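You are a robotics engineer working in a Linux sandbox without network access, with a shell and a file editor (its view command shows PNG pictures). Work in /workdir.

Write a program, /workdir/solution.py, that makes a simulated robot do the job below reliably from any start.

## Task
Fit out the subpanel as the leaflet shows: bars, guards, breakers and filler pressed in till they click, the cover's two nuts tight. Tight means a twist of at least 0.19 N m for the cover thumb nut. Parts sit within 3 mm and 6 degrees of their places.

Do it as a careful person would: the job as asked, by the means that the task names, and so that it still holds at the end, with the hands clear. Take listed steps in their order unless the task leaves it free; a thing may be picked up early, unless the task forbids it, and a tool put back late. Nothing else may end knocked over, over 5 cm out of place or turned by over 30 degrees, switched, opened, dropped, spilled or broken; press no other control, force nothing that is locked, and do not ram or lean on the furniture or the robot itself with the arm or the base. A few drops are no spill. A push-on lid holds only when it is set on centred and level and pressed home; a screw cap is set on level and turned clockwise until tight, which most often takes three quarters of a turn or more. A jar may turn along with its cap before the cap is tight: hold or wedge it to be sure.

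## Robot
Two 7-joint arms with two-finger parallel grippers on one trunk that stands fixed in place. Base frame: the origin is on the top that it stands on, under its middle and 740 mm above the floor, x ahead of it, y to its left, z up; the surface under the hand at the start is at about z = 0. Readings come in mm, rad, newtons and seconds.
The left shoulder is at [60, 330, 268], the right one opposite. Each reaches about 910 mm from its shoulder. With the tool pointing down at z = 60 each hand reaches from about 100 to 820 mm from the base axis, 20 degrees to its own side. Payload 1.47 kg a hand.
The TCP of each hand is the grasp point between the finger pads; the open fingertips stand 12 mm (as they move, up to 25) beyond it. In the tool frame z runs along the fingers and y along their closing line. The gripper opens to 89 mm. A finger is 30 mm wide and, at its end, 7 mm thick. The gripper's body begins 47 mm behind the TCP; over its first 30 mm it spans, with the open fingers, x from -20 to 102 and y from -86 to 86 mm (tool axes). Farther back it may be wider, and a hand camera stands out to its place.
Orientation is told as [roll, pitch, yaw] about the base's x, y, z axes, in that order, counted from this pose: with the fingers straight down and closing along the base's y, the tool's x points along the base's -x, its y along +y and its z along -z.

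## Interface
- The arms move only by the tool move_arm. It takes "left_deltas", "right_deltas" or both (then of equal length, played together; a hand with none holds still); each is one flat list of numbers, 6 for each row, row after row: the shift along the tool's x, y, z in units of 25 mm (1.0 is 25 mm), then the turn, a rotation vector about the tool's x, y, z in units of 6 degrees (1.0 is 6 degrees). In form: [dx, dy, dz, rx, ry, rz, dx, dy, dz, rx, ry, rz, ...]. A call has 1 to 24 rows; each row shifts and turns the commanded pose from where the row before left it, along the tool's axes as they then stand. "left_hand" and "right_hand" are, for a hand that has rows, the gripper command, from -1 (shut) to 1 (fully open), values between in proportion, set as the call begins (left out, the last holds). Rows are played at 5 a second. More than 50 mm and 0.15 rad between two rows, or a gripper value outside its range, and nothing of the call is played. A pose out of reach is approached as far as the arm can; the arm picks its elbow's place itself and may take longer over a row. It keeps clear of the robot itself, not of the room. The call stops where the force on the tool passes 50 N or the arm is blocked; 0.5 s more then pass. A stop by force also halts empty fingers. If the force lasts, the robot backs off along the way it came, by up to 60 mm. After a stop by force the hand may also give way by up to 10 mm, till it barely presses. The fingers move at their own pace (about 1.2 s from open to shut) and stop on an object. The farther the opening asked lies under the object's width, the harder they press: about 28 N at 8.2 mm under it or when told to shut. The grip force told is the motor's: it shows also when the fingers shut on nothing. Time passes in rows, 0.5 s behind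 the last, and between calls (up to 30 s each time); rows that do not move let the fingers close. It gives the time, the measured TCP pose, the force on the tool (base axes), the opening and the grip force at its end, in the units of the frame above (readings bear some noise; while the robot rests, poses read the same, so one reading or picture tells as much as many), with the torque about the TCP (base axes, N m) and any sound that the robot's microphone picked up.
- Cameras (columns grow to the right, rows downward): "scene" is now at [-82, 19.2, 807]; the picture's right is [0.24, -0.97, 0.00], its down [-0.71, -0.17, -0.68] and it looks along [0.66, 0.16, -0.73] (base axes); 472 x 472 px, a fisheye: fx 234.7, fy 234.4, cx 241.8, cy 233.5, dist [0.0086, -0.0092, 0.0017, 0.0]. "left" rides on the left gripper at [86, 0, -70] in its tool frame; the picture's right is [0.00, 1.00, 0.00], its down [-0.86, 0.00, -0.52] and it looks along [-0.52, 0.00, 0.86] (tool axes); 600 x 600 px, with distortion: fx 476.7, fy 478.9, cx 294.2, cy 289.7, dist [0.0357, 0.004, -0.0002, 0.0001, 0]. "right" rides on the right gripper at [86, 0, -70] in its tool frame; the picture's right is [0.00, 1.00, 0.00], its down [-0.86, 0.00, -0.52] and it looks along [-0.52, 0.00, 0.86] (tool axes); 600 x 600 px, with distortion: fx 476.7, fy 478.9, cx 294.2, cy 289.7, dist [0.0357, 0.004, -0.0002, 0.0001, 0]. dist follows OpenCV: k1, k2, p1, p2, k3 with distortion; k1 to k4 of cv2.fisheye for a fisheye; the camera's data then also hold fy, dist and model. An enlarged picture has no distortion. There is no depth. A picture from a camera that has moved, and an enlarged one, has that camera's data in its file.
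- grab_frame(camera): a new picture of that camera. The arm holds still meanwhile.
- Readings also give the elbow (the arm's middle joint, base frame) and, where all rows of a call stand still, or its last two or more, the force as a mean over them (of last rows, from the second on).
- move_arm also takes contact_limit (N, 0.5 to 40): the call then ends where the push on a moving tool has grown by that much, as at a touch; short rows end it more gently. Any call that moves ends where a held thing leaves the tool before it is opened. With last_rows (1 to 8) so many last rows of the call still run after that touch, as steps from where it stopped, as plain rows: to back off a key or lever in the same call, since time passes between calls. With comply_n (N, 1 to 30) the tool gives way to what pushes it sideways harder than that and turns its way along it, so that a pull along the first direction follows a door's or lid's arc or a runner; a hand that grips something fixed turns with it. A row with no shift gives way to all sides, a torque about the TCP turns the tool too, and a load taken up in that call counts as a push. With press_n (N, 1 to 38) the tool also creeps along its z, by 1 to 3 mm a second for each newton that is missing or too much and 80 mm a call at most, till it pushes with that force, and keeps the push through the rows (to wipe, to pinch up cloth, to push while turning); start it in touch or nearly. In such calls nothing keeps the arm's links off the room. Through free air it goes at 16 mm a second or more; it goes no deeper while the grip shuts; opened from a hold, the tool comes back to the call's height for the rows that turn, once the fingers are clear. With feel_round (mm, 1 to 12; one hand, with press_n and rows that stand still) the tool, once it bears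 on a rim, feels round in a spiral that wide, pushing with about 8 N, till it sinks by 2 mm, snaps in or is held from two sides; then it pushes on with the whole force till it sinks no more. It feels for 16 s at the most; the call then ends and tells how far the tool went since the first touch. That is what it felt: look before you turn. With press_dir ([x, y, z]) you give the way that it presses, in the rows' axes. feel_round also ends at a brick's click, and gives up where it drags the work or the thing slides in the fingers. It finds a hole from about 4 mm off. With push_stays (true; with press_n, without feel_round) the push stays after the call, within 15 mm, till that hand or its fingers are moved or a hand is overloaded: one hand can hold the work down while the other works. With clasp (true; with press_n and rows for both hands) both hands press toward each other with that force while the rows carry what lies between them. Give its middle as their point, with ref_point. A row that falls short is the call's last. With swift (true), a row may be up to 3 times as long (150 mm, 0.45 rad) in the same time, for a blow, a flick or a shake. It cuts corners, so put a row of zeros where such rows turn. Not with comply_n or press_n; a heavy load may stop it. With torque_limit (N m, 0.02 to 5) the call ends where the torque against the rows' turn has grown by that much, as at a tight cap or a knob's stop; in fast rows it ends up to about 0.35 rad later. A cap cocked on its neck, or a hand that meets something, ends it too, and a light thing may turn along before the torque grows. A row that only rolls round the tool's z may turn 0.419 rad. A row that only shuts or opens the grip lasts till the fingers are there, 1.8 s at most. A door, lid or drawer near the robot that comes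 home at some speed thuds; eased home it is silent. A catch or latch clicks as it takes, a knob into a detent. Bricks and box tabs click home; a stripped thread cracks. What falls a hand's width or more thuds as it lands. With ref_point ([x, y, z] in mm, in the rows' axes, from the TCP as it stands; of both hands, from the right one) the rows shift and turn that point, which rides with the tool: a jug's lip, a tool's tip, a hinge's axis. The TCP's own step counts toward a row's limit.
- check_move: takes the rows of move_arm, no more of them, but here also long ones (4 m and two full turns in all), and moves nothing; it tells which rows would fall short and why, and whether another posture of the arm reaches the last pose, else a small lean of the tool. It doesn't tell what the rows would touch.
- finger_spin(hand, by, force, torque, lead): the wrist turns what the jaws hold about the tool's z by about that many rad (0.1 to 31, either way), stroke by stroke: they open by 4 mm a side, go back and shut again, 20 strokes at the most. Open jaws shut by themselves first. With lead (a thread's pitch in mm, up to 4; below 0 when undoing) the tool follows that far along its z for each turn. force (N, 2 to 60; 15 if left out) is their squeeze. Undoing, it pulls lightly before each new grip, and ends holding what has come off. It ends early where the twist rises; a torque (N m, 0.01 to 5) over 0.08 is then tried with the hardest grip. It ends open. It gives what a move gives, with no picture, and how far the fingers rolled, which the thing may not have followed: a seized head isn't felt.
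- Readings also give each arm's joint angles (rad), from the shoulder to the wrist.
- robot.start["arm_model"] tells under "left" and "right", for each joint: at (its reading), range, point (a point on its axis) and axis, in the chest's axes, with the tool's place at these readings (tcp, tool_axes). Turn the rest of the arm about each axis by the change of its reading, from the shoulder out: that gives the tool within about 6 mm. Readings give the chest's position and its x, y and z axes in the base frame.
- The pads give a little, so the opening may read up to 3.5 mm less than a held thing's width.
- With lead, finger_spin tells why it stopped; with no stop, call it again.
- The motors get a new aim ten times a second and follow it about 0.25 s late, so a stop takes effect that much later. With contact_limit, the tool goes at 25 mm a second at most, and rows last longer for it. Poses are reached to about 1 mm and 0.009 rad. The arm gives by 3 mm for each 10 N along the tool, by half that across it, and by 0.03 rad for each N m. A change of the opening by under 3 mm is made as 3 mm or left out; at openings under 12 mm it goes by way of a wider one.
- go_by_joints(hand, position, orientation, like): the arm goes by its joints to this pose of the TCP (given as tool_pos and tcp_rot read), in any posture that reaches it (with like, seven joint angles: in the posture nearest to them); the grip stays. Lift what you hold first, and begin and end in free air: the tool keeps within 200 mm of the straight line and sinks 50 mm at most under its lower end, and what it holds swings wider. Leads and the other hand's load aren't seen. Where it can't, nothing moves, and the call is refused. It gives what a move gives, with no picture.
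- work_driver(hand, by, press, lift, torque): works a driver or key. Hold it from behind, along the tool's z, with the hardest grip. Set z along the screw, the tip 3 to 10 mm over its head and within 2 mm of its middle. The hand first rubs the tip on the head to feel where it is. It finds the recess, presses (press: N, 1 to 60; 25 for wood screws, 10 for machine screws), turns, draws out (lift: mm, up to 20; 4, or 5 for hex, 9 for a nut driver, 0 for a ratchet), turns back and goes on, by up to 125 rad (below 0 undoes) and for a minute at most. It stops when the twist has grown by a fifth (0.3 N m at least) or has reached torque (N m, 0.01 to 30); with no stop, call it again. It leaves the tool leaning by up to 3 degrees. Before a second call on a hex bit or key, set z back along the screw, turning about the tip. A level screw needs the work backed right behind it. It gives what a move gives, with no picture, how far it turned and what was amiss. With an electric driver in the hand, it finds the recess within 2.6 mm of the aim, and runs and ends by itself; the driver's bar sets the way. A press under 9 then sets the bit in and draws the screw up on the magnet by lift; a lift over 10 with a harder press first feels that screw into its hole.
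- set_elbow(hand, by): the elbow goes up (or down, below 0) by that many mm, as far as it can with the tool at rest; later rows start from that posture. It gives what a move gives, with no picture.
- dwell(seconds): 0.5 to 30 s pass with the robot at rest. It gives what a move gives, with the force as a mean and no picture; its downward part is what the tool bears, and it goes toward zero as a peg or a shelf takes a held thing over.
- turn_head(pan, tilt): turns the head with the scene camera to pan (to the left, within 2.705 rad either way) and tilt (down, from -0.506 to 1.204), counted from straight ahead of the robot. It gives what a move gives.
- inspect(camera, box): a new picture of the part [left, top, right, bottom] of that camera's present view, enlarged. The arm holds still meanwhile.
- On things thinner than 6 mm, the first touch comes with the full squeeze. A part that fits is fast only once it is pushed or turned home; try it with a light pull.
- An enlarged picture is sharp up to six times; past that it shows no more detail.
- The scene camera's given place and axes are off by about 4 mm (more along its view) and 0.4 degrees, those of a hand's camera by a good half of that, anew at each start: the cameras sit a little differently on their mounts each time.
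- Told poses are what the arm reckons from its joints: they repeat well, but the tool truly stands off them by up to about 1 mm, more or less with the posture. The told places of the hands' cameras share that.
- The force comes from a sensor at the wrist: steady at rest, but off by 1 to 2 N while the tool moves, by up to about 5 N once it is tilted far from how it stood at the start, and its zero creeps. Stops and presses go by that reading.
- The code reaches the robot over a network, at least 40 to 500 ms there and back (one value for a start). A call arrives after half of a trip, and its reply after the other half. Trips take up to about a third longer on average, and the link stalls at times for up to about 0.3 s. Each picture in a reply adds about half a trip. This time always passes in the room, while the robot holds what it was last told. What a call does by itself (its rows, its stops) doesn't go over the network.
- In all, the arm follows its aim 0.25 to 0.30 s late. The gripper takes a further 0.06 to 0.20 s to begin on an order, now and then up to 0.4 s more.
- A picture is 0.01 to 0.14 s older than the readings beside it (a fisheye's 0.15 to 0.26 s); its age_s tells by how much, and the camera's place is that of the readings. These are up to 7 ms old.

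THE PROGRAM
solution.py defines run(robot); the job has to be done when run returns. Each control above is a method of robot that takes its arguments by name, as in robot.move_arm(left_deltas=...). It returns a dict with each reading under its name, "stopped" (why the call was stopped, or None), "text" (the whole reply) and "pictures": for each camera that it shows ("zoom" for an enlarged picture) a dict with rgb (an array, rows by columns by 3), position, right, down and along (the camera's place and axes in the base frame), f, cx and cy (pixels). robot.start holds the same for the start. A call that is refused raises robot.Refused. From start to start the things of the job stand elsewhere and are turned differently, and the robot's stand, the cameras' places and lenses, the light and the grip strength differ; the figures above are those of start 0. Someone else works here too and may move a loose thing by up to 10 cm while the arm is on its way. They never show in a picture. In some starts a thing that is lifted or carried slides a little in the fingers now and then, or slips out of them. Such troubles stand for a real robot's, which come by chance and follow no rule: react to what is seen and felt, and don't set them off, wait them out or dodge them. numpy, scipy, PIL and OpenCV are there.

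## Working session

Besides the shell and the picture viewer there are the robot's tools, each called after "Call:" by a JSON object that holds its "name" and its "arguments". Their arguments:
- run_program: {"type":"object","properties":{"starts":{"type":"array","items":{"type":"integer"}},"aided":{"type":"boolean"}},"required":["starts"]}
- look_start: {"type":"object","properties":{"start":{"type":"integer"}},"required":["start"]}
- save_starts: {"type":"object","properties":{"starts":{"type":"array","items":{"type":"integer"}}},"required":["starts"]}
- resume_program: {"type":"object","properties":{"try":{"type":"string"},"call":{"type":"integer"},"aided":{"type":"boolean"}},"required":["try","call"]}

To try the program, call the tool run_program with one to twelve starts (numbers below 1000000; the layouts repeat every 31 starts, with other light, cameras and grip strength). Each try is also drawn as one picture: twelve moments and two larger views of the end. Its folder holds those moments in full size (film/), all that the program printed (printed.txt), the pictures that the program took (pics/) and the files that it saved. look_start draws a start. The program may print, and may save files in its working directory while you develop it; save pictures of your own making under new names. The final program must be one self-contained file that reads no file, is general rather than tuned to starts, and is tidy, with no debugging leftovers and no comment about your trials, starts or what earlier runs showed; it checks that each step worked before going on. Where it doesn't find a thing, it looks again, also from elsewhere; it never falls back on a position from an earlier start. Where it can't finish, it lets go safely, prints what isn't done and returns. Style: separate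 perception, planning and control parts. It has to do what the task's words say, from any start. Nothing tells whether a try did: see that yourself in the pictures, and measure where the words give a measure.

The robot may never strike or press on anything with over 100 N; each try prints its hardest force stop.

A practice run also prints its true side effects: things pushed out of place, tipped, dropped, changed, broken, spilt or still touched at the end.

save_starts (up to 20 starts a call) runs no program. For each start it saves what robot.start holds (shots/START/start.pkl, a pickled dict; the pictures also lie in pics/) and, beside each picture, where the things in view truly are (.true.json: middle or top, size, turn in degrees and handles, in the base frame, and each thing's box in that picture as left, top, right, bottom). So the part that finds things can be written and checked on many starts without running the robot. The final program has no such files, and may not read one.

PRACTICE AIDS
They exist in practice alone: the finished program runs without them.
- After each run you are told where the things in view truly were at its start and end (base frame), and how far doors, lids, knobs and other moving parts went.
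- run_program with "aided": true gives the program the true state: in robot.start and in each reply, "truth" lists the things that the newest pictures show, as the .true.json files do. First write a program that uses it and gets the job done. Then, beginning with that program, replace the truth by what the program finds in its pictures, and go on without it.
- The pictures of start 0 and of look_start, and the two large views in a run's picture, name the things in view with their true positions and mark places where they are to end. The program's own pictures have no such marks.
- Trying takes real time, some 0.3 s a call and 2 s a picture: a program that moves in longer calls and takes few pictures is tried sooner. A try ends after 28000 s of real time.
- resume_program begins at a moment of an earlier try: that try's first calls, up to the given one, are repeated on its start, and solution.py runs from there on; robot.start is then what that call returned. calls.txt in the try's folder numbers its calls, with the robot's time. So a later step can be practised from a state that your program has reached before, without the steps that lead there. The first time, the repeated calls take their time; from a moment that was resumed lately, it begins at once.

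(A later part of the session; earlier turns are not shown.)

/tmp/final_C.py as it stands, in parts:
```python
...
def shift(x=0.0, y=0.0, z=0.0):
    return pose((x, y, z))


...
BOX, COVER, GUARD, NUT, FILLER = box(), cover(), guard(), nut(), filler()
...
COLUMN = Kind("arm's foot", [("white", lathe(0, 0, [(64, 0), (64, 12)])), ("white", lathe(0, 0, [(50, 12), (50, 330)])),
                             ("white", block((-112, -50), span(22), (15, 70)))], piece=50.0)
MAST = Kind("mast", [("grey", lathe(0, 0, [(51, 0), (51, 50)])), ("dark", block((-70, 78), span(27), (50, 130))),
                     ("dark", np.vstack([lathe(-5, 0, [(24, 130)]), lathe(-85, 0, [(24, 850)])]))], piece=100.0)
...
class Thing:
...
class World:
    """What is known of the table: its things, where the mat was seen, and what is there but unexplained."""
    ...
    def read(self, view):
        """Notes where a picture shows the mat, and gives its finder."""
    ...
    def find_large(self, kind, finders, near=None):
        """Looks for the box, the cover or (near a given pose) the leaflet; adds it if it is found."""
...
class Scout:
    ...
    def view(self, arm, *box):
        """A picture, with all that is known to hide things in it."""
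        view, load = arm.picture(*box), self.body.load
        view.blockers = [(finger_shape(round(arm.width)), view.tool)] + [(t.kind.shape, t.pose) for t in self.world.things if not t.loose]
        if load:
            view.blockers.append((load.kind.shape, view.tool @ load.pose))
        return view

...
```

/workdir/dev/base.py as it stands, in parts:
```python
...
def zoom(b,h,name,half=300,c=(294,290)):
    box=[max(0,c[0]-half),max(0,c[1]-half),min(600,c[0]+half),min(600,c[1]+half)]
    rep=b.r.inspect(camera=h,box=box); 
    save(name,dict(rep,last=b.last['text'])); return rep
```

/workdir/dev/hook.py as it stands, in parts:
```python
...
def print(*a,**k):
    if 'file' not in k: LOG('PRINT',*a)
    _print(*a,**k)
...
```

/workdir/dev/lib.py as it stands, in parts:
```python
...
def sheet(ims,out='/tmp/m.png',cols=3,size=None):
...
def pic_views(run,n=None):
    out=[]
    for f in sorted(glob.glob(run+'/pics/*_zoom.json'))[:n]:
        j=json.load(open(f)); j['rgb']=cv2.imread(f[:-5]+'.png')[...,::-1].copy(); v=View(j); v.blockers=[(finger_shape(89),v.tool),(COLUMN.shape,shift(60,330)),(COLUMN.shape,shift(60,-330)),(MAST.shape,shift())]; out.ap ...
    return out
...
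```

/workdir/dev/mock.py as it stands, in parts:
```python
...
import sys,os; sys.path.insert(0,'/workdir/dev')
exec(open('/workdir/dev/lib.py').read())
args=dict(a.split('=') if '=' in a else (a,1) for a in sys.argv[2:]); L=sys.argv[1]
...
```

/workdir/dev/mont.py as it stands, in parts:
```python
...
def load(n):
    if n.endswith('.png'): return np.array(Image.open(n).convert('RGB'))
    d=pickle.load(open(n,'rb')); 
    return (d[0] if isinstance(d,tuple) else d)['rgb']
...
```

View /workdir/runs/042_start113/film.png

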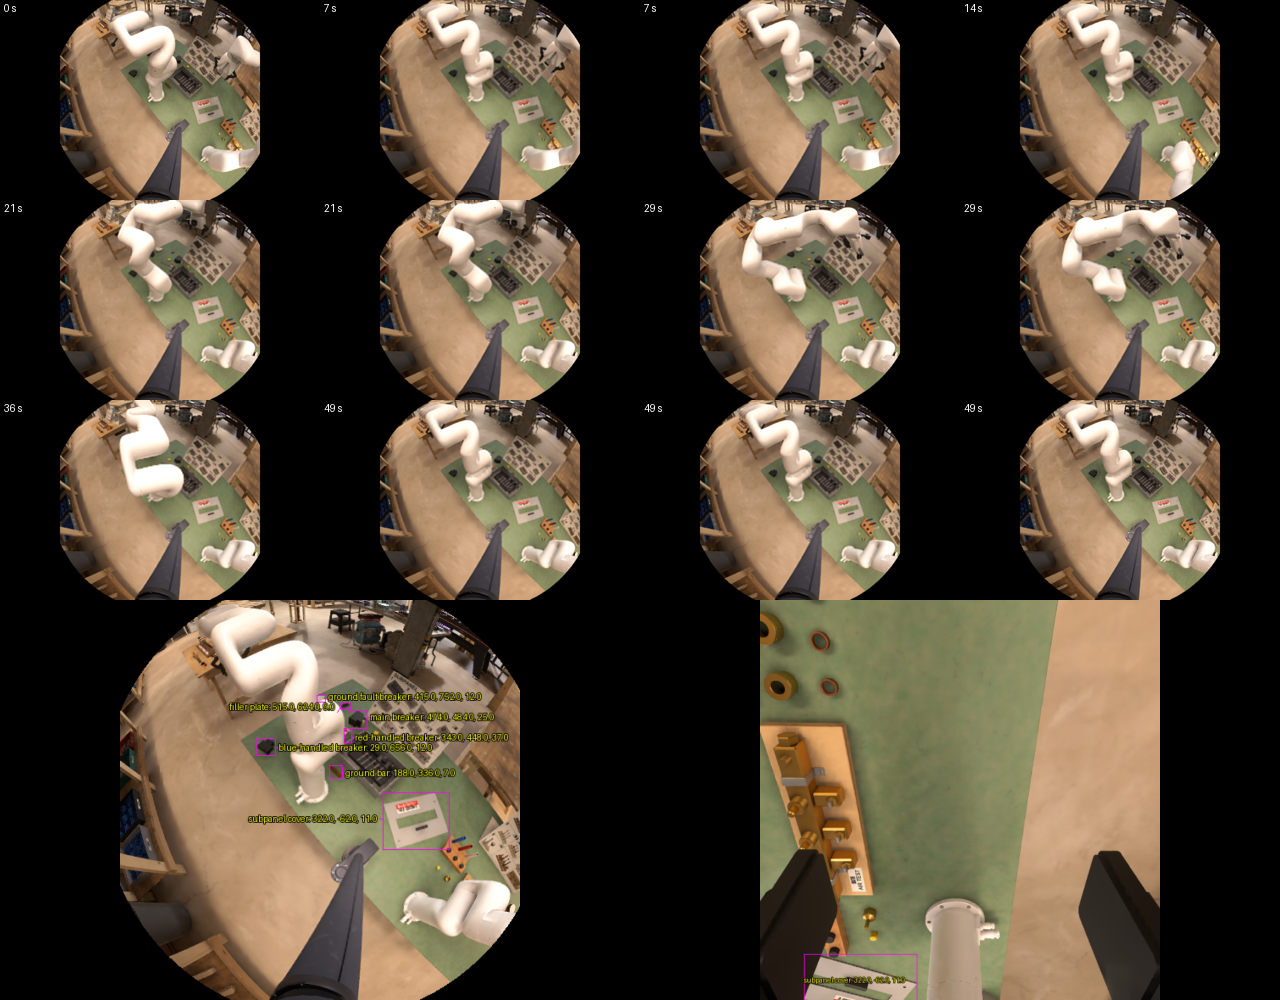

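```bash
cd /workdir; cat src/d_scene.py
```

```text
# =============================================================================
# Perception, part 2: which things lie where on the mat
# =============================================================================

TINTS = np.array([[1 / 3, 1 / 3, 1 / 3], [-0.85, 1, -0.15], [0, 1, -1]], np.float32).T  # lightness, green, yellow

# How each paint differs from the mat beside it, and by how much that varies, in the tints above
PAINTS = {
    "dark": ((-0.46, -0.18, -0.19), (0.28, 0.05, 0.08)),
    "steel": ((-0.4, -0.17, -0.2), (0.4, 0.05, 0.08)),
    "grey": ((0.52, -0.16, -0.21), (0.2, 0.05, 0.07)),
    "white": ((0.78, -0.16, -0.17), (0.25, 0.05, 0.07)),
    "silver": ((0.45, -0.14, -0.19), (0.4, 0.07, 0.08)),
    "brass": ((0.12, -0.24, 0.52), (0.4, 0.07, 0.14)),
    "yellow": ((0.25, -0.14, 0.92), (0.35, 0.06, 0.27)),
    "button": ((0.1, -0.15, 0.4), (0.5, 0.08, 0.4)),
    "blue": ((0.0, 0.12, -0.72), (0.3, 0.12, 0.15)),
    "red": ((-0.12, -0.93, -0.1), (0.3, 0.2, 0.1)),
}
MAT = np.array([4.5, 0.09, 0.31])  # roughly: each camera's own figure is found from here


def paint_cost(paint, colour, trust_in_light=1.0):
    middle, spread = PAINTS[paint]
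    return float(((colour - middle) / spread) ** 2 @ (trust_in_light, 1, 1))


def first(entry):
    return entry[0]


class Thing:
    def __init__(self, kind, T, loose=True):
        self.kind, self.pose, self.loose = kind, T, loose
        self.troubles = 0  # how often a move with it went wrong
        self.doubted = False  # whether it may lie otherwise than it seemed
        self.revisions = 0  # how often its pose was corrected since it was last put down

    @property
    def middle(self):
        return apply(self.pose, self.kind.middle)

    @property
    def corners(self):
        return apply(self.pose, self.kind.shape.corners)

    @property
    def on_mat(self):
        """Whether it lies on the bare mat in one of its rests."""
        rest = self.kind.rests[self.kind.rest_of(self.pose)]
        return self.corners[:, 2].min() < 3 and abs(self.middle[2] - apply(rest, self.kind.middle)[2]) < 1.5


def telltale(view, kind, T):
    """For a bar: 1 if its top in this pose shows the row of screws, -1 if it is bare, 0 if it is out of sight."""
    if kind not in BARS:
        return 0.0
    screws, eye, ramp = round(kind.shape.high[0] / 7), apply(inverse(T), view.pose[:3, 3]), unit(np.arange(28) - 13.5)[:, None]
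    ripples = []
    for y, z in itertools.product((-3, 0, 3), (16.4, 17)):
        line = np.array([(x, y, 17) for x in np.arange(0.25 - 7 * screws, 7 * screws, 0.5)])
        points = apply(T, line + (z - 17) * Z)
        pixels = view.project(points)
        seen = view.inside(pixels) & ~view.blocked(points, (kind.shape, T)) & ~kind.shape.hides(eye, line, -0.1)
        rows = view.sample(pixels).reshape(screws, 28, 3)[seen.reshape(screws, 28).all(1)]  # one row for each screw
        if len(rows) > 1:
            rows = rows - rows.mean(1, keepdims=True) - ramp * (rows * ramp).sum(1, keepdims=True)
            ripples.append(((rows.sum(0) ** 2).sum() - (rows ** 2).sum()) / (28 * len(rows) * (len(rows) - 1)))
    return float(np.clip(math.sqrt(max(0, *ripples)) / 0.015 - 2, -1, 1)) if ripples else 0.0


class Finder:
    """Explains what a picture shows against the mat, by the outlines, edges and colours of things."""

    def __init__(self, view, mat):
        self.view = view
        colour = np.log(cv2.GaussianBlur(view.rgb.astype(np.float32), (0, 0), 0.8) + 8) @ TINTS
        some = colour[::4, ::4].reshape(-1, 3)
        for _ in range(5):
            alike = (np.abs(some - mat) < (9, 0.07, 0.14)).all(1)
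            if alike.mean() > 0.15:
                mat = np.median(some[alike], 0)
        self.mat, self.colour = mat, colour - mat
        self.glare = (view.rgb.max(2) >= 225) & (self.colour[..., 0] > 0.5)
        self.bare = (np.hypot(self.colour[..., 1] / 0.085, self.colour[..., 2] / 0.17) < 1) & ~self.glare
        self.hidden = np.pad(np.zeros(np.subtract(self.bare.shape, 4), bool), 2, constant_values=True)
        for shape, T in view.blockers:
            self.hidden |= view.outline(shape.solids, T, 5)
        self.bare &= ~self.hidden
        self.filled = np.where(self.bare, -1, ~self.hidden).astype(np.float32)  # 1: a thing, -1: the mat, 0: can't tell

    def scale(self, point):
        """Pixels for each mm at this point."""
        return self.view.f / max(apply(inverse(self.view.pose), point)[2], 50)

    def explain(self, thing, margin=3.0):
        covered = self.view.outline(thing.kind.shape.solids, thing.pose, 1 + margin * self.scale(thing.pose[:3, 3]))
        self.filled[covered & (self.filled > 0)] = 0

    def guesses(self, kind, rest, at, yaws=None):
        """(score, pose) of the two ways in which a thing near this pixel would fill its outline best."""
        view, height = self.view, apply(rest, kind.middle)[2]
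        spot = view.ground(at, height)
        cell = max(1.4, kind.radius / 24) * self.scale(spot)
        half = 48 if kind.radius > 25 else 24
        grid = np.mgrid[-half:half, -half:half].T * cell + at
        window = view.sample(grid, cv2.blur(self.filled, (math.ceil(cell),) * 2)) * view.inside(grid, 0)
        spectrum = cv2.dft(window.astype(np.float32))
        if yaws is None:
            yaws = np.arange(0, 2 * math.pi / (kind.repeat if rest[2, 2] > 0.9 else 1) - 1e-3, 10 * DEG)
        solids, scores, poses, reach = kind.shape.solids[:8], [], [], round(0.45 * half)
        corners, ends = apply(rest, np.vstack(solids)), np.cumsum([len(solid) for solid in solids])[:-1]
        for yaw in yaws:
            inside = np.zeros(window.shape, np.uint8)
            for outline in np.split((view.project(apply(flat(*spot[:2], yaw), corners)) - at) / cell + half, ends):
                fill(inside, outline)
            kernel = (1.5 * inside - 0.5 * widen(inside, 3)).astype(np.float32)
            score = cv2.idft(cv2.mulSpectrums(spectrum, cv2.dft(kernel), 0, conjB=True), flags=cv2.DFT_SCALE | cv2.DFT_REAL_OUTPUT)
            _, best, _, where = cv2.minMaxLoc(np.roll(score, reach, (0, 1))[:2 * reach + 1, :2 * reach + 1])
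            scores.append(best / max(np.abs(kernel).sum(), 1))
            poses.append(flat(*view.ground(at + (np.array(where) - reach) * cell, height)[:2], yaw) @ rest)
        peaks = np.nonzero((scores >= np.roll(scores, 1)) & (scores >= np.roll(scores, -1)))[0]
        return sorted(((scores[k], poses[k]) for k in peaks), key=first, reverse=True)[:2]

    def shares(self, kind, T):
        """What share of a thing's outline shows something, shows the mat, and spills over its border."""
        view, scale = self.view, self.scale(apply(T, kind.middle))
        inside = view.outline(kind.shape.solids, T)
        core = widen(inside, -1 - 0.7 * scale) > 0
        ring = (widen(inside, 2 + 3.5 * scale) > 0) & (widen(inside, 1 + 1.2 * scale) == 0)
        in_view = view.inside(view.project(apply(T, kind.shape.middle))).mean()
        if not core.any() or not ring.any():
            return 0.0, 0.0, 0.0
        return in_view * (self.filled[core] > 0).mean(), in_view * self.bare[core].mean(), (self.filled[ring] > 0).mean()

    def colours(self, kind, T):
        """The colour that each paint of a thing shows, against the mat round it."""
        view = self.view
        labels = np.zeros(view.size[::-1], np.uint8)
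        far = [-norm(apply(T, solid.mean(0)) - view.pose[:3, 3]) for solid in kind.shape.solids]
        for k in np.argsort(far):
            fill(labels, view.project(apply(T, kind.shape.solids[k])), 1 + kind.paints.index(kind.paints[k]))
        near = (widen(labels, 12) > 0) & self.bare
        light = np.percentile(self.colour[near, 0], 70) if near.any() else 0.0
        colours = {}
        for paint in set(kind.paints):
            k = kind.paints.index(paint)
            rows, columns = np.nonzero((widen(labels == 1 + k, -1) > 0) & ~self.glare)
            pixels = np.transpose([columns, rows])[::1 + len(rows) // 100]
            pixels = pixels[~view.blocked(view.ground(pixels, apply(T, kind.shape.solids[k].mean(0))[2]), (kind.shape, T))]
            if len(pixels) >= 6:
                colours[paint] = np.median(self.colour[pixels[:, 1], pixels[:, 0]], 0) - (light, 0, 0)
        return colours

    def discord(self, kind, T):
        """How badly the colours suit such a thing."""
        return min(20.0, sum(min(paint_cost(paint, colour), 14) for paint, colour in self.colours(kind, T).items()))

    def best_sort(self, kind, T, bias=0.0):
        """The kind, among those of this shape, that the colours suit best."""
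        sorts = SLIM_BREAKERS if kind in SLIM_BREAKERS else [kind]
        return min(sorts, key=lambda sort: self.discord(sort, T) - bias * (sort is kind))

    def rate(self, kind, T, reach=4.0):
        """Fits a thing that rests on the table near this pose; gives (merit, thing)."""
        T, match = fit_on_table([self.view], kind, T, reach)
        shown, bare, spill = self.shares(kind, T)
        merit = match.support - 2 * bare - 0.7 * spill - 0.02 * self.discord(kind, T) - 2 * max(0, 0.7 - shown)
        return merit + 0.1 * telltale(self.view, kind, T), Thing(kind, T)

    def identify(self, at, kinds, likely=(), most=6):
        """(merit, thing) for what lies at this pixel, or None. likely: (kind, rest number) pairs besides the usual."""
        half = max(3, round(5 * self.scale(self.view.ground(at))))
        patch = tuple(slice(max(0, int(k) - half), max(0, int(k)) + half) for k in at[::-1])
        if self.glare[patch].mean() < 0.3:
            colour = np.median(self.colour[patch], (0, 1))
            kinds = [kind for kind in kinds if min(paint_cost(paint, colour, 0.2) for paint in kind.paints) < 20]
        ways = [(kind, number) for kind in kinds for number in range(len(kind.rests))]
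        rated = []
        for odd in (False, True):
            guesses = [(score, kind, T) for kind, number in ways if odd == (number >= kind.usual and (kind, number) not in likely)
                       for score, T in self.guesses(kind, kind.rests[number], at) if score > 0.4]
            guesses = [(score - 0.01 * self.discord(kind, T), kind, T) for score, kind, T in sorted(guesses, key=first, reverse=True)[:4 * most]]
            guesses.sort(key=first, reverse=True)
            for score, kind, T in guesses[:most]:
                if score > guesses[0][0] - 0.15:
                    merit, thing = self.rate(kind, T)
                    rated.append((merit - 0.12 * odd, thing))
            if rated and max(map(first, rated)) > 0.3:
                break
        if not rated:
            return None
        best = max(rated, key=first)[1]
        kind = self.best_sort(best.kind, best.pose)
        return max((self.rate(kind, best.pose @ alias) for alias in [np.eye(4)] + kind.aliases), key=first)


def fit_on_table(views, kind, T, reach=0.0):
    """The pose, slid and turned on the table, in which a thing lies best on the pictures' edges."""
    middle = apply(T, kind.middle)
    start = shift(-middle[0], -middle[1]) @ T

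    def placed(x):
        return flat(middle[0] + x[0], middle[1] + x[1], x[2]) @ start
    size = max(reach, 2.0)
    match = Match([(view, kind.shape, lambda x, back=inverse(view.pose): back @ placed(x)) for view in views],
                  (size, size, size / kind.radius if kind.repeat < 24 or abs(T[2, 2]) < 0.9 else 1e-4))
    if reach:
        match.search(reach, 500)
    return placed(match.refine().x), match


CELL = 2.0
CORNER = np.array([-200.0, -900.0])
CELLS = np.mgrid[:500, :1000].transpose(1, 2, 0) * CELL + CORNER  # the x and y of each cell of the maps


def cells(points):
    """The index into the maps of the cells under these points."""
    index = np.rint((np.asarray(points)[..., :2] - CORNER) / CELL).astype(int)
    return np.clip(index[..., 0], 0, 499), np.clip(index[..., 1], 0, 999)


def stamp(grid, points, value=1):
    fill(grid, ((np.asarray(points)[:, :2] - CORNER) / CELL)[:, ::-1], value)


def blobs(mask):
    """(area in square mm, mask) of each connected patch of a map."""
    count, labels, stats, _ = cv2.connectedComponentsWithStats(mask.astype(np.uint8))
    return [(stats[k, cv2.CC_STAT_AREA] * CELL ** 2, labels == k) for k in range(1, count)]


class World:
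    """What is known of the table: its things, where the mat was seen, and what is there but unexplained."""

    def __init__(self, columns):
        self.things, self.box, self.mats = list(columns), None, {}
        self.fitted = []  # the things that sit in the box
        self.puzzles = []  # spots where something was seen from near by but not made out
        self.clear, self.strange, self.suspect, self.table, self.inland = np.zeros((5,) + CELLS.shape[:2], bool)

    def of_kind(self, kind):
        return [thing for thing in self.things if thing.kind is kind and thing.loose]

    def read(self, view):
        """Notes where a picture shows the mat, and gives its finder."""
        finder = Finder(view, self.mats.get(view.camera, MAT))
        self.mats[view.camera] = finder.mat
        self.clear |= self._spread(view, finder.bare) > 0.9
        solid = [patch for area, patch in blobs(widen(self.clear, -5)) if area > 6000]
        if solid:
            table = np.zeros(self.table.shape, np.uint8)
            stamp(table, CELLS[np.any(solid, 0)])
            self.table, self.inland = widen(table, 5) > 0, widen(table, -3) > 0
        return finder

    @staticmethod
    def _spread(view, image):
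        """An image of the picture's size, laid out on the table."""
        pixels = view.project(np.dstack([CELLS, np.zeros(CELLS.shape[:2])]))
        return view.sample(pixels, image.astype(np.float32)) * view.inside(pixels)

    def prepare(self, finder, but=None):
        """Leaves in a finder only what is on the table and is not a known thing; gives each pixel's place."""
        view = finder.view
        ground = view.ground(np.mgrid[:view.size[0], :view.size[1]].T)
        finder.filled[~self.table[cells(ground)]] = 0
        for thing in self.things:
            if thing is not but:
                finder.explain(thing, 3 if thing.kind in PARTS + [BOX, COVER] else 12)
        return ground

    @staticmethod
    def _seeds(finder, ground, thinnest, area=True):
        """(pixel, radius in mm) of the thickest unexplained patches, one after the other."""
        view = finder.view
        size = ((ground - view.pose[:3, 3]) @ view.pose[:3, 2]) / view.f
        todo = (area & (size < 2.5)).astype(np.uint8)
        for _ in range(40):
            todo[finder.filled <= 0] = 0
            _, radius, _, at = cv2.minMaxLoc((cv2.distanceTransform(todo, cv2.DIST_L2, 3) * size).astype(np.float32))
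            if radius < thinnest:
                return
            yield np.array(at, float), radius
            cv2.circle(todo, at, round(max(1.6 * radius, 14) / size[at[::-1]]), 0, -1)

    def find_large(self, kind, finders, near=None):
        """Looks for the box, the cover or (near a given pose) the leaflet; adds it if it is found."""
        guesses, yaws = [], None if near is None else heading(near[:, 0]) + np.arange(-10, 11, 5) * DEG
        for finder in finders:
            seeds = [at for at, _ in itertools.islice(self._seeds(finder, self.prepare(finder), 25), 6)]
            for at in seeds if near is None else [finder.view.project(apply(near, kind.middle))]:
                if finder.view.inside(at, -200):
                    guesses += [(score, T, finder) for score, T in finder.guesses(kind, kind.rests[0], at, yaws)[:1]]
        rated = []
        for _, rough, finder in sorted(guesses, key=first, reverse=True)[:3]:
            for _, T in finder.guesses(kind, kind.rests[0], finder.view.project(apply(rough, kind.middle)), yaws):
                T, match = fit_on_table([finder.view], kind, fit_on_table([finder.view], kind, T, 20)[0], 4)
                _, bare, spill = finder.shares(kind, T)
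                rated.append((match.support - 2 * bare - 0.3 * spill, Thing(kind, T, loose=kind is COVER)))
        merit, thing = max(rated, key=first, default=(0, None))
        if merit < 0.15:
            return None
        self.things.append(thing)
        return thing

    def station(self, points):
        """Which points lie where this job's parts belong: beside the box and not at the next job."""
        return apply(inverse(self.box.pose), points)[..., 0] < 380

    def _recheck(self, finder):
        """Follows the loose things that a picture shows a little moved, and forgets those that are gone."""
        for thing in [thing for thing in self.things if thing.loose and thing.on_mat]:
            shown, bare, _ = finder.shares(thing.kind, thing.pose)
            gone = bare > 0.3
            if not gone and shown + bare > 0.85 and finder.scale(thing.middle) > 0.9:
                T, match = fit_on_table([finder.view], thing.kind, thing.pose, 5)
                gone = match.support <= 0.3 and bare > 0.08
                if match.support > 0.3:
                    thing.pose = T
            if gone:
                self.things.remove(thing)
                self.forget(thing.middle, 110 + thing.kind.radius)

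    def update(self, finder, closer=None):
        """Brings the things and the maps up to date by a picture; closer(point) gives an enlarged view of what is new."""
        view = finder.view
        self._recheck(finder)
        if closer and not any(thing.kind is COVER for thing in self.things):
            self.find_large(COVER, [finder])
        ground, shown = self.prepare(finder), self._spread(view, ~finder.hidden) > 0.9
        if closer:
            self.suspect &= ~shown
        patience = len(self.puzzles) + 6 if closer else 0
        for at, radius in self._seeds(finder, ground, 3, self.station(ground) & self.inland[cells(ground)]):
            point, found = view.ground(at, 10), None
            if 3.5 < radius < 45 and len(self.puzzles) < patience and sum(norm(point - spot) < 20 for spot in self.puzzles) < 3:
                near = self.enlarged(closer(point))
                found = near.identify(near.view.project(point), PARTS)
                if not found or found[0] < (0.22 if norm(at - view.centre) < 70 else 0.42):
                    self.puzzles.append(point)
                    found = None
            if found:
                self.things.append(found[1])
                finder.explain(found[1])
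            elif radius < 45:
                self.suspect |= norm(CELLS - point[:2]) < 10
        self.clear |= self._spread(view, finder.bare) > 0.9
        self.strange[shown] = (widen(widen(self._spread(view, finder.filled) > 0.9, -2), 2) > 0)[shown]
        self.strange &= self.inland & ~self.clear

    def forget(self, point, radius):
        """Takes the mat round a point as unseen."""
        self.clear &= norm(CELLS - point[:2]) > radius
        self.puzzles[:] = [spot for spot in self.puzzles if norm((spot - point)[:2]) > radius]

    def puzzles_near(self, point):
        """The separate spots, the nearest first, where something still isn't made out."""
        spots = []
        for spot in sorted(self.puzzles, key=lambda spot: norm(spot - point)):
            if all(norm(spot - other) > 50 for other in spots + [thing.middle for thing in self.things if thing.loose]):
                spots.append(spot)
        return spots

    def enlarged(self, view, but=None):
        finder = Finder(view, self.mats[view.camera])
        self.prepare(finder, but)
        return finder

    def unexplored(self, visited):
        """The middle of the place that is most likely to hold a part not yet found, or None."""
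        covered = np.zeros(self.clear.shape, np.uint8)
        for thing in self.things:
            stamp(covered, thing.corners)
        spots = np.dstack([CELLS, np.zeros(CELLS.shape[:2])])
        todo = self.inland & self.station(spots) & (widen(covered, 3) == 0)
        for spot in visited:
            todo &= norm(spots - spot) > 70
        for mask in (self.strange & todo, self.suspect & todo, ~self.clear & todo):
            mask = widen(mask, -3)
            if mask.any():
                return spots[np.unravel_index((cv2.blur(mask.astype(np.float32), (90, 90)) * mask).argmax(), mask.shape)]
        return None


def calibrate(views, things):
    """Corrects the box's pose and finds a camera's mount, from pictures of the box and the things in it."""
    centre = things[0].pose

    def moved(x):
        return centre @ flat(*x[:3]) @ inverse(centre)
    match = Match([(view, thing.kind.shape, lambda x, view=view, T=thing.pose: inverse(view.told @ nudge(x[3:])) @ moved(x) @ T)
                   for view in views for thing in things], (5, 5, 0.02, 2, 2, 3, 0.004, 0.004, 0.004))
    match.search(12).search(3).refine((0.8, 0.5, 0.3, 0.3))
    return moved(match.x), nudge(match.x[3:]), match


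def fit_in_hand(view, kind, held, reach):
    """The pose in the tool's frame of a thing that may have slid and turned between the pads.

    Its distance from the camera shows poorly, so it is taken to have changed no more than its place across the sight.
    """
    back = inverse(view.pose) @ view.tool
    sight = unit((apply(held, kind.middle) - CAMERA[:3, 3]) * (1, 0, 1))

    def fit(start, reach, depth):
        def slid(x):
            return about_pads(nudge(np.append(x[:3] @ [np.cross(Y, sight), Y, sight], x[3:]))) @ start
        spread = np.multiply((1, 0.15, 0, 0.006, 0.03, 0.006), reach / 2) + (0, 0, depth, 0, 0, 0)
        match = Match([(view, kind.shape, lambda x: back @ slid(x))], spread).search(reach).refine()
        return slid(match.x), match

    T, match = fit(held, reach, 0.3)
    if abs(match.x[0]) > 1.2:
        T, match = fit(held, reach, abs(match.x[0]) / 2)
    for start, freedom, margin in [(held, reach, 0.12)] + [(T @ slide, 4, 0.05) for slide in kind.slides]:
        other = fit(start, freedom, freedom / 2)
        if other[1].support > match.support + margin:
            T, match = other
    return T, match


def fit_near(views, things, about, spread, reach):
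    """The shift by which things stand off their poses, all together, as seen near a point."""
    about = pose(about)

    def moved(x):
        return about @ nudge(x) @ inverse(about)
    match = Match([(view, thing.kind.shape, lambda x, back=inverse(view.pose), T=thing.pose: back @ moved(x) @ T)
                   for view in views for thing in things], spread)
    return moved(match.search(reach).refine().x), match


def fit_lying(view, kind, T, reach):
    """How well a thing that lies near this pose fits the picture, and the pose in which it does."""
    spread = np.multiply((1, 1, 0, 0, 0, 1 / kind.radius if kind is not NUT else 1e-4), reach / 2) + (0, 0, 0.8, 0.003, 0.003, 0)
    change, match = fit_near([view], [Thing(kind, T)], apply(T, kind.middle), spread, reach)
    return match.support + 0.1 * telltale(view, kind, change @ T), change @ T


def fit_box(view, things, about):
    return fit_near([view], things, about, (1.0, 1.0, 0.7, 0.003, 0.003, 0.004), 3)
```

```bash
cd /workdir; python3 - <<'E'
import cv2,glob,numpy as np
fs=sorted(glob.glob('runs/042_start113/pics/*zoom.png'))
ims=[cv2.resize(cv2.imread(f),(400,400),interpolation=cv2.INTER_AREA) for f in fs]+[np.zeros((400,400,3),'u1')]
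cv2.imwrite('/tmp/sw.png',np.vstack([np.hstack(ims[:4]),np.hstack(ims[4:8])]))
E
cat dev/lib.py | cut -c1-220; cat runs/042_start113/pics/014_zoom.json; ls dev
```

```text
import glob,pickle,sys,os,time
sys.path.insert(0,'/workdir/dev')
def load_src(g,upto='z'):
    for f in sorted(glob.glob('/workdir/src/*.py')):
        if os.path.basename(f)[0]<=upto: exec(compile(open(f).read(),f,'exec'),g)
load_src(globals(),os.environ.get('UPTO','z'))
np.set_printoptions(precision=2,suppress=True,linewidth=200)
def pk(path): return pickle.load(open(path,'rb'))[0]
def overlay(view,items,scale=1,gamma=0.7,crop=None,img=None):
    """items: (shape, shape->camera pose[,colour])"""
    im=(255*(view.rgb/255.)**gamma).astype('uint8') if img is None else img
    im=cv2.resize(im,None,fx=scale,fy=scale,interpolation=cv2.INTER_CUBIC)
    for it in items:
        sh,T=it[:2]; col=it[2] if len(it)>2 else (0,255,255)
        i=sh.visible(inverse(T)[:3,3])
        i=i[~view.blocked(apply(view.pose@T,sh.middle[i]))]
        a=(view.pixels(apply(T,sh.middle[i]-0.55*sh.half[i]))+.5)*scale-.5; b=(view.pixels(apply(T,sh.middle[i]+0.55*sh.half[i]))+.5)*scale-.5
        for p,q in zip(a,b):
            if max(abs(p).max(),abs(q).max())<2e4: cv2.line(im,tuple((p*16).astype(int)),tuple((q*16).astype(int)),col,1,cv2.LINE_AA,4)
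    if crop is not None:
        x0,y0,x1,y1=[int(max(0,v*scale)) for v in crop]; im=im[y0:y1,x0:x1]
    return im
def sheet(ims,out='/tmp/m.png',cols=3,size=None):
    from PIL import Image
    size=size or max(max(i.shape[:2]) for i in ims)
    W=Image.new('RGB',(size*min(cols,len(ims)),size*((len(ims)+cols-1)//cols)))
    for k,a in enumerate(ims):
        if a.size==0: continue
        im=Image.fromarray(np.ascontiguousarray(a)); s=size/max(im.size)
        if abs(s-1)>1e-3: im=im.resize((max(1,int(im.size[0]*s)),max(1,int(im.size[1]*s))),Image.LANCZOS)
        W.paste(im,(size*(k%cols),size*(k//cols)))
    W.save(out)
def text(im,s,y=12):
    im=np.ascontiguousarray(im); cv2.putText(im,s,(3,y),0,0.42,(0,0,0),3); cv2.putText(im,s,(3,y),0,0.42,(255,255,0),1); return im
def edge_offsets(match,shape,names=None,minn=3):
    """per model edge, the 3d displacement which the pictures ask for"""
    rows={}
    for e,(view,sh,place) in zip(match.edges,match.terms):
        if sh is not shape or not len(e.at): continue
        T=place(match.x); J=np.stack([(e.moved(T@pose(a*0.01))-e.moved(T))*100 for a in np.eye(3)],1)
        like=e.likeness(e.moved(T),0.5); k=like.argmax(1)
        for i in range(len(k)):
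            if like[i,k[i]]>0.1: rows.setdefault(int(sh.edge[e.index[i],0]),[]).append((J[i],e.offset[i,k[i]]-e.moved(T)[i],1/(0.1+e.pixel[i])))
    for n,r in sorted(rows.items()):
        if len(r)<minn: continue
        J=np.array([a[0] for a in r]);o=np.array([a[1] for a in r]);w=np.array([a[2] for a in r])
        ww=w.copy()
        for _ in range(8):
            d=np.linalg.solve((J*ww[:,None]**2).T@J+np.eye(3)*1.0,(J*ww[:,None]**2).T@o); ww=w/np.sqrt(1+((J@d-o)/0.15)**2)
        m=shape.edge[:,0]==n; mid=shape.middle[m].mean(0); ax=np.abs(shape.half[m][0]).argmax()
        print('xyz'[ax],'mid',mid,'len %.0f'%(2*norm(shape.half[m]).sum()),'n',len(r),'d',d,'rms %.2f'%np.median(np.abs(J@d-o)))
KINDS={k.name:k for k in PARTS+[BOX,COVER,LEAFLET,COLUMN,MAST]}
def load_state(path):
    d=pickle.load(open(path,'rb')); w=World([Thing(KINDS[n],T,l) for n,T,l,_ in d['things']]); w.fitted=[t for t,e in zip(w.things,d['things']) if e[3]]; w.box=[t for t in w.things if t.kind is BOX][0]
    w.clear,w.strange,w.table=[np.unpackbits(m).reshape(w.clear.shape)>0 for m in d['maps']]; w.mats=d['mats']; w.inland=widen(w.table,-8)>0
    P=Planner(d['start'],w); P.refused=d['refused']; return w,P,leaflet_steps()[-d['todo']:],d
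def draw_world(w):
    im=np.zeros(w.clear.shape+(3,),np.uint8); im[w.table]=(70,70,70); im[w.clear]=(60,120,60); im[w.strange]=(255,0,0)
    for th in w.things:
        for so in th.kind.shape.solids: stamp(im,apply(th.pose,so),(255,255,0) if th.loose else (150,150,255))
    return im[::-1,::-1].copy()
def load_view(path):
    d=pickle.load(open(path,'rb')); T=d['told']
    v=View(dict(rgb=cv2.imdecode(d['png'],1),f=d['f'],cx=d['centre'][0],cy=d['centre'][1],right=T[:3,0],down=T[:3,1],along=T[:3,2],position=T[:3,3]),d['camera'],inverse(T)@d['pose'])
    v.blockers=[(finger_shape(round(d['width'])),v.tool)]+[(KINDS[n].shape,T) for n,T,l in d['things'] if not l]
    return v,d
def lean(T): return math.degrees(math.atan2(T[2,0],-T[2,2]))
def crop_on(v,kind,T,margin=8,items=None,size=400):
    px=v.project(apply(T,kind.shape.corners)); c=(px.min(0)+px.max(0))/2; h=(px.max(0)-px.min(0)).max()/2+margin
    return overlay(v,[(kind.shape,inverse(v.pose)@T)] if items is None else items,size/2/h,crop=(*(c-h),*(c+h)))
def dump_pose(v,d): return d['T'] if 'T' in d else v.tool@d['held']
import json
def run_of(i): return sorted(glob.glob(f'/workdir/runs/02[356]_start{i}'))[-1]
def pic_views(run,n=None):
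    out=[]
    for f in sorted(glob.glob(run+'/pics/*_zoom.json'))[:n]:
        j=json.load(open(f)); j['rgb']=cv2.imread(f[:-5]+'.png')[...,::-1].copy(); v=View(j); v.blockers=[(finger_shape(89),v.tool),(COLUMN.shape,shift(60,330)),(COLUMN.shape,shift(60,-330)),(MAST.shape,shift())]; out.ap
    return out
def truth_of(i):
    out={}
    for f in glob.glob(f'/workdir/shots/{i}/pics/*.true.json'):
        t=json.load(open(f))
        for o in (t['things'] if isinstance(t,dict) else t): out[o['name'],tuple(o['centre'])]=o
    return list(out.values())
{"position": [164.6, -55.6, 539.6], "right": [-0.9657, -0.2598, -0.0004], "down": [-0.2598, 0.9656, 0.0019], "along": [-0.0001, 0.002, -1.0], "f": 491.5, "cx": 294.2, "cy": 289.7, "age_s": 0.137}base.py
build.py
carry.py
data.py
dev_list.py
dev_list2.py
dimfit.py
drops.py
ed.py
exp1.py
exp10.py
exp11.py
exp12.py
exp12_full.py
exp13.py
exp14.py
exp15.py
exp16.py
exp2.py
exp3.py
exp4.py
exp5.py
exp6.py
exp7.py
exp8.py
exp9.py
hook.py
ids.py
kin.py
lg.sh
lib.py
mock.py
mockall.sh
mont.py
pic.py
sweep.py
t_detect.py
t_hand.py
t_leaf.py
t_nut.py
t_pick.py
t_plan.py
t_rests.py
t_rum.py
t_vet.py
t_why.py
tri.py
x_ctl.py
xbuild.sh
```

View /tmp/sw.png

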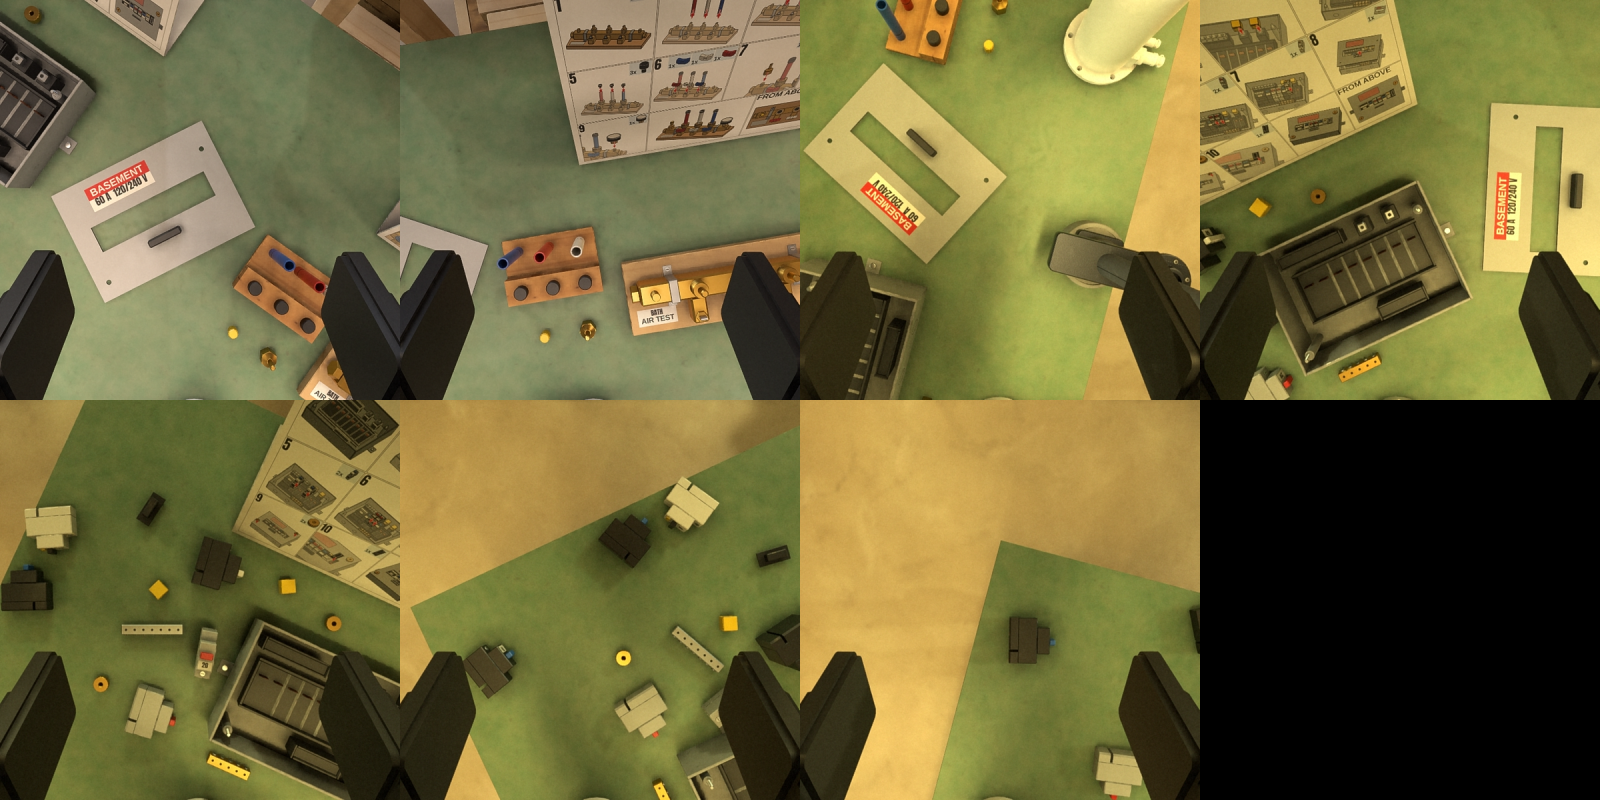

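```bash
cd /workdir; export OMP_NUM_THREADS=1 OPENBLAS_NUM_THREADS=1; grep -n "def pic_views" -A5 dev/lib.py | cut -c200-600; cat > /tmp/c.py <<'E'
exec(open('/workdir/dev/lib.py').read())
run=sys.argv[1]
vs=pic_views(run,7)
for k,v in enumerate(vs): v.camera='right' if k<2 else 'left'
w=World([Thing(COLUMN,shift(60,330),False),Thing(COLUMN,shift(60,-330),False),Thing(MAST,shift(),False)])
fs=[w.read(v) for v in vs]
for f in fs: print(f.mat,f.bare.mean())
sheet([(f.filled*127+127).astype('u1')[...,None].repeat(3,2) for f in fs],cols=4,size=300)
print(w.find_large(BOX,fs))
f=fs[3]; c=f.colour+f.mat
for name,(x,y) in dict(mat=(480,120),mat2=(350,560),cover=(500,210),box=(220,400),leaf=(100,100),finger=(540,520)).items(): print(name,np.median(c[y-8:y+8,x-8:x+8],(0,1)),np.median(f.view.rgb[y-8:y+8,x-8:x+8],(0,1)))
f=fs[5]; c=f.colour+f.mat
print('floor',np.median(c[50:100,50:100],(0,1)))
E
python3 /tmp/c.py runs/042_start113; grep -n "mats" dev/*.py | cut -c1-80 | head -3; python3 - <<'E'
import glob,pickle,numpy as np
np.set_printoptions(precision=2,suppress=True)
seen={}
for r in sorted(glob.glob('/workdir/runs/0*_start*')):
    fs=sorted(glob.glob(r+'/s0*.pkl'))
    if fs:
        try: d=pickle.load(open(fs[0],'rb')); seen[int(r.split('start')[1])]=d['mats']
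        except Exception as e: pass
for k,v in sorted(seen.items()): print(k,*v.values())
E
```

```text
.shape,shift())]; out.append(v)


[4.7  0.09 0.34] 0.6018111111111111
[4.72 0.09 0.34] 0.5012194444444444
[4.5  0.09 0.31] 0.00021666666666666666
[4.5  0.09 0.31] 0.0014833333333333332
[4.5  0.09 0.31] 0.002675
[4.5  0.09 0.31] 0.002063888888888889
[4.5  0.09 0.31] 7.222222222222222e-05
None
mat [4.79 0.13 0.73] [142. 147.  66.]
mat2 [4.83 0.13 0.75] [150. 154.  69.]
cover [ 5.21 -0.01  0.5 ] [225. 202. 119.]
box [ 4.07 -0.03  0.56] [69. 58. 29.]
leaf [ 5.09 -0.03  0.56] [205.  179.5  99. ]
finger [3.81 0.03 0.52] [48. 45. 23.]
floor [ 4.89 -0.08  0.66]
dev/hook.py:115:    return dict(things=[(t.kind.name,t.pose,t.loose,t in w.fitte
dev/hook.py:119:    w.clear,w.strange,w.table=[np.unpackbits(m).reshape(w.clear.
dev/lib.py:55:    w.clear,w.strange,w.table=[np.unpackbits(m).reshape(w.clear.sh
0 [4.49 0.09 0.35] [4.15 0.07 0.35]
1 [4.6  0.08 0.29] [4.62 0.06 0.35]
2 [4.29 0.06 0.35] [4.72 0.08 0.3 ]
3 [4.51 0.08 0.32] [4.38 0.07 0.33]
4 [4.61 0.08 0.31] [4.46 0.09 0.33]
5 [4.63 0.12 0.25] [4.34 0.12 0.24]
6 [4.62 0.08 0.32] [4.53 0.07 0.35]
7 [4.49 0.1  0.34] [4.41 0.1  0.32]
8 [4.5  0.1  0.29] [4.52 0.09 0.29]
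9 [4.39 0.12 0.27] [4.33 0.05 0.3 ]
10 [4.64 0.1  0.25] [4.62 0.06 0.28]
11 [4.54 0.08 0.34] [4.18 0.1  0.36]
12 [4.58 0.07 0.31] [4.23 0.08 0.32]
13 [4.55 0.07 0.3 ] [4.32 0.04 0.34]
14 [4.44 0.12 0.32] [4.57 0.07 0.35]
15 [4.48 0.05 0.34] [4.25 0.06 0.33]
16 [4.68 0.08 0.32] [4.62 0.07 0.3 ]
17 [4.72 0.07 0.31] [4.62 0.1  0.25]
18 [5.03 0.08 0.32] [4.86 0.06 0.32]
19 [4.76 0.06 0.36] [4.56 0.08 0.34]
20 [4.52 0.08 0.29] [4.34 0.09 0.28]
21 [4.55 0.09 0.34] [4.57 0.08 0.33]
22 [4.34 0.11 0.33] [4.37 0.11 0.3 ]
23 [4.8  0.02 0.35] [4.56 0.07 0.32]
24 [4.48 0.1  0.32] [4.58 0.09 0.32]
25 [4.56 0.09 0.35] [4.39 0.11 0.32]
26 [4.51 0.08 0.34] [4.46 0.09 0.31]
27 [4.38 0.09 0.37] [4.28 0.16 0.28]
28 [4.56 0.1  0.3 ] [4.29 0.13 0.26]
29 [4.72 0.07 0.36] [4.54 0.07 0.32]
30 [4.59 0.09 0.3 ] [4.65 0.05 0.33]
31 [4.86 0.1  0.34] [4.49 0.1  0.34]
33 [4.5  0.04 0.39] [4.73 0.09 0.37]
34 [4.4  0.08 0.3 ] [4.27 0.06 0.33]
35 [4.45 0.09 0.35] [4.57 0.09 0.34]
36 [4.55 0.03 0.32] [4.36 0.08 0.3 ]
37 [4.51 0.09 0.33] [4.34 0.11 0.33]
38 [4.42 0.07 0.34] [4.68 0.09 0.31]
39 [4.43 0.11 0.33] [4.23 0.06 0.34]
40 [4.62 0.09 0.33] [4.53 0.1  0.29]
41 [4.75 0.11 0.31] [4.34 0.09 0.3 ]
42 [4.69 0.07 0.33] [4.72 0.11 0.27]
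43 [4.66 0.07 0.34] [4.3  0.09 0.32]
44 [4.58 0.09 0.31] [4.23 0.08 0.29]
45 [4.69 0.08 0.29] [4.49 0.11 0.3 ]
46 [4.59 0.08 0.32] [4.34 0.05 0.33]
47 [4.51 0.13 0.33] [4.78 0.09 0.35]
48 [4.57 0.1  0.34] [4.6  0.13 0.29]
49 [4.47 0.08 0.35] [4.77 0.07 0.35]
50 [4.63 0.06 0.31] [4.41 0.07 0.31]
51 [4.57 0.09 0.33] [4.38 0.1  0.29]
52 [4.69 0.07 0.32] [4.83 0.07 0.3 ]
53 [4.64 0.08 0.36] [4.24 0.11 0.35]
54 [4.45 0.11 0.31] [4.28 0.11 0.3 ]
55 [4.45 0.08 0.3 ] [4.49 0.08 0.32]
56 [4.54 0.08 0.35] [4.1  0.16 0.38]
57 [4.59 0.07 0.34] [4.59 0.1  0.31]
58 [4.48 0.07 0.35] [4.18 0.1  0.31]
59 [4.73 0.08 0.37] [4.55 0.09 0.36]
60 [4.54 0.08 0.26] [4.38 0.08 0.26]
61 [4.5  0.09 0.31] [4.52 0.11 0.27]
62 [4.51 0.08 0.32] [4.26 0.07 0.32]
63 [4.37 0.07 0.37] [4.4  0.09 0.33]
64 [4.7  0.09 0.32] [4.39 0.13 0.29]
65 [4.4  0.08 0.3 ] [4.27 0.06 0.33]
66 [4.51 0.07 0.32] [4.55 0.08 0.32]
67 [4.49 0.1  0.35] [4.49 0.07 0.37]
68 [ 4.47 -0.    0.37] [4.55 0.09 0.3 ]
69 [4.66 0.09 0.35] [4.4  0.08 0.35]
70 [4.56 0.1  0.33] [4.36 0.12 0.27]
71 [4.53 0.08 0.29] [4.57 0.05 0.31]
72 [4.56 0.1  0.33] [4.32 0.1  0.32]
73 [4.42 0.09 0.35] [4.39 0.09 0.34]
74 [4.49 0.1  0.34] [4.19 0.1  0.33]
75 [4.57 0.13 0.32] [4.48 0.08 0.33]
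76 [4.74 0.09 0.33] [4.38 0.09 0.3 ]
83 [4.75 0.09 0.34] [4.37 0.1  0.33]
84 [4.68 0.05 0.32] [4.68 0.09 0.29]
86 [4.64 0.1  0.22] [4.54 0.08 0.29]
89 [4.65 0.11 0.34] [4.56 0.1  0.32]
94 [4.73 0.1  0.35] [4.37 0.1  0.33]
96 [4.4  0.08 0.3 ] [4.27 0.06 0.33]
97 [4.72 0.07 0.33] [4.43 0.09 0.31]
102 [4.57 0.12 0.31] [4.48 0.12 0.27]
103 [4.54 0.08 0.28] [4.31 0.09 0.27]
108 [4.4  0.05 0.34] [4.2  0.06 0.35]
109 [4.41 0.11 0.35] [4.31 0.12 0.3 ]
110 [4.61 0.1  0.35] [4.5  0.1  0.31]
111 [4.47 0.07 0.35] [4.25 0.05 0.32]
112 [4.79 0.06 0.38] [4.59 0.14 0.3 ]
114 [4.72 0.09 0.35] [4.63 0.16 0.3 ]
118 [4.74 0.12 0.32] [4.32 0.14 0.3 ]
127 [4.4  0.08 0.3 ] [4.27 0.06 0.33]
158 [4.48 0.08 0.31] [4.14 0.16 0.23]
```

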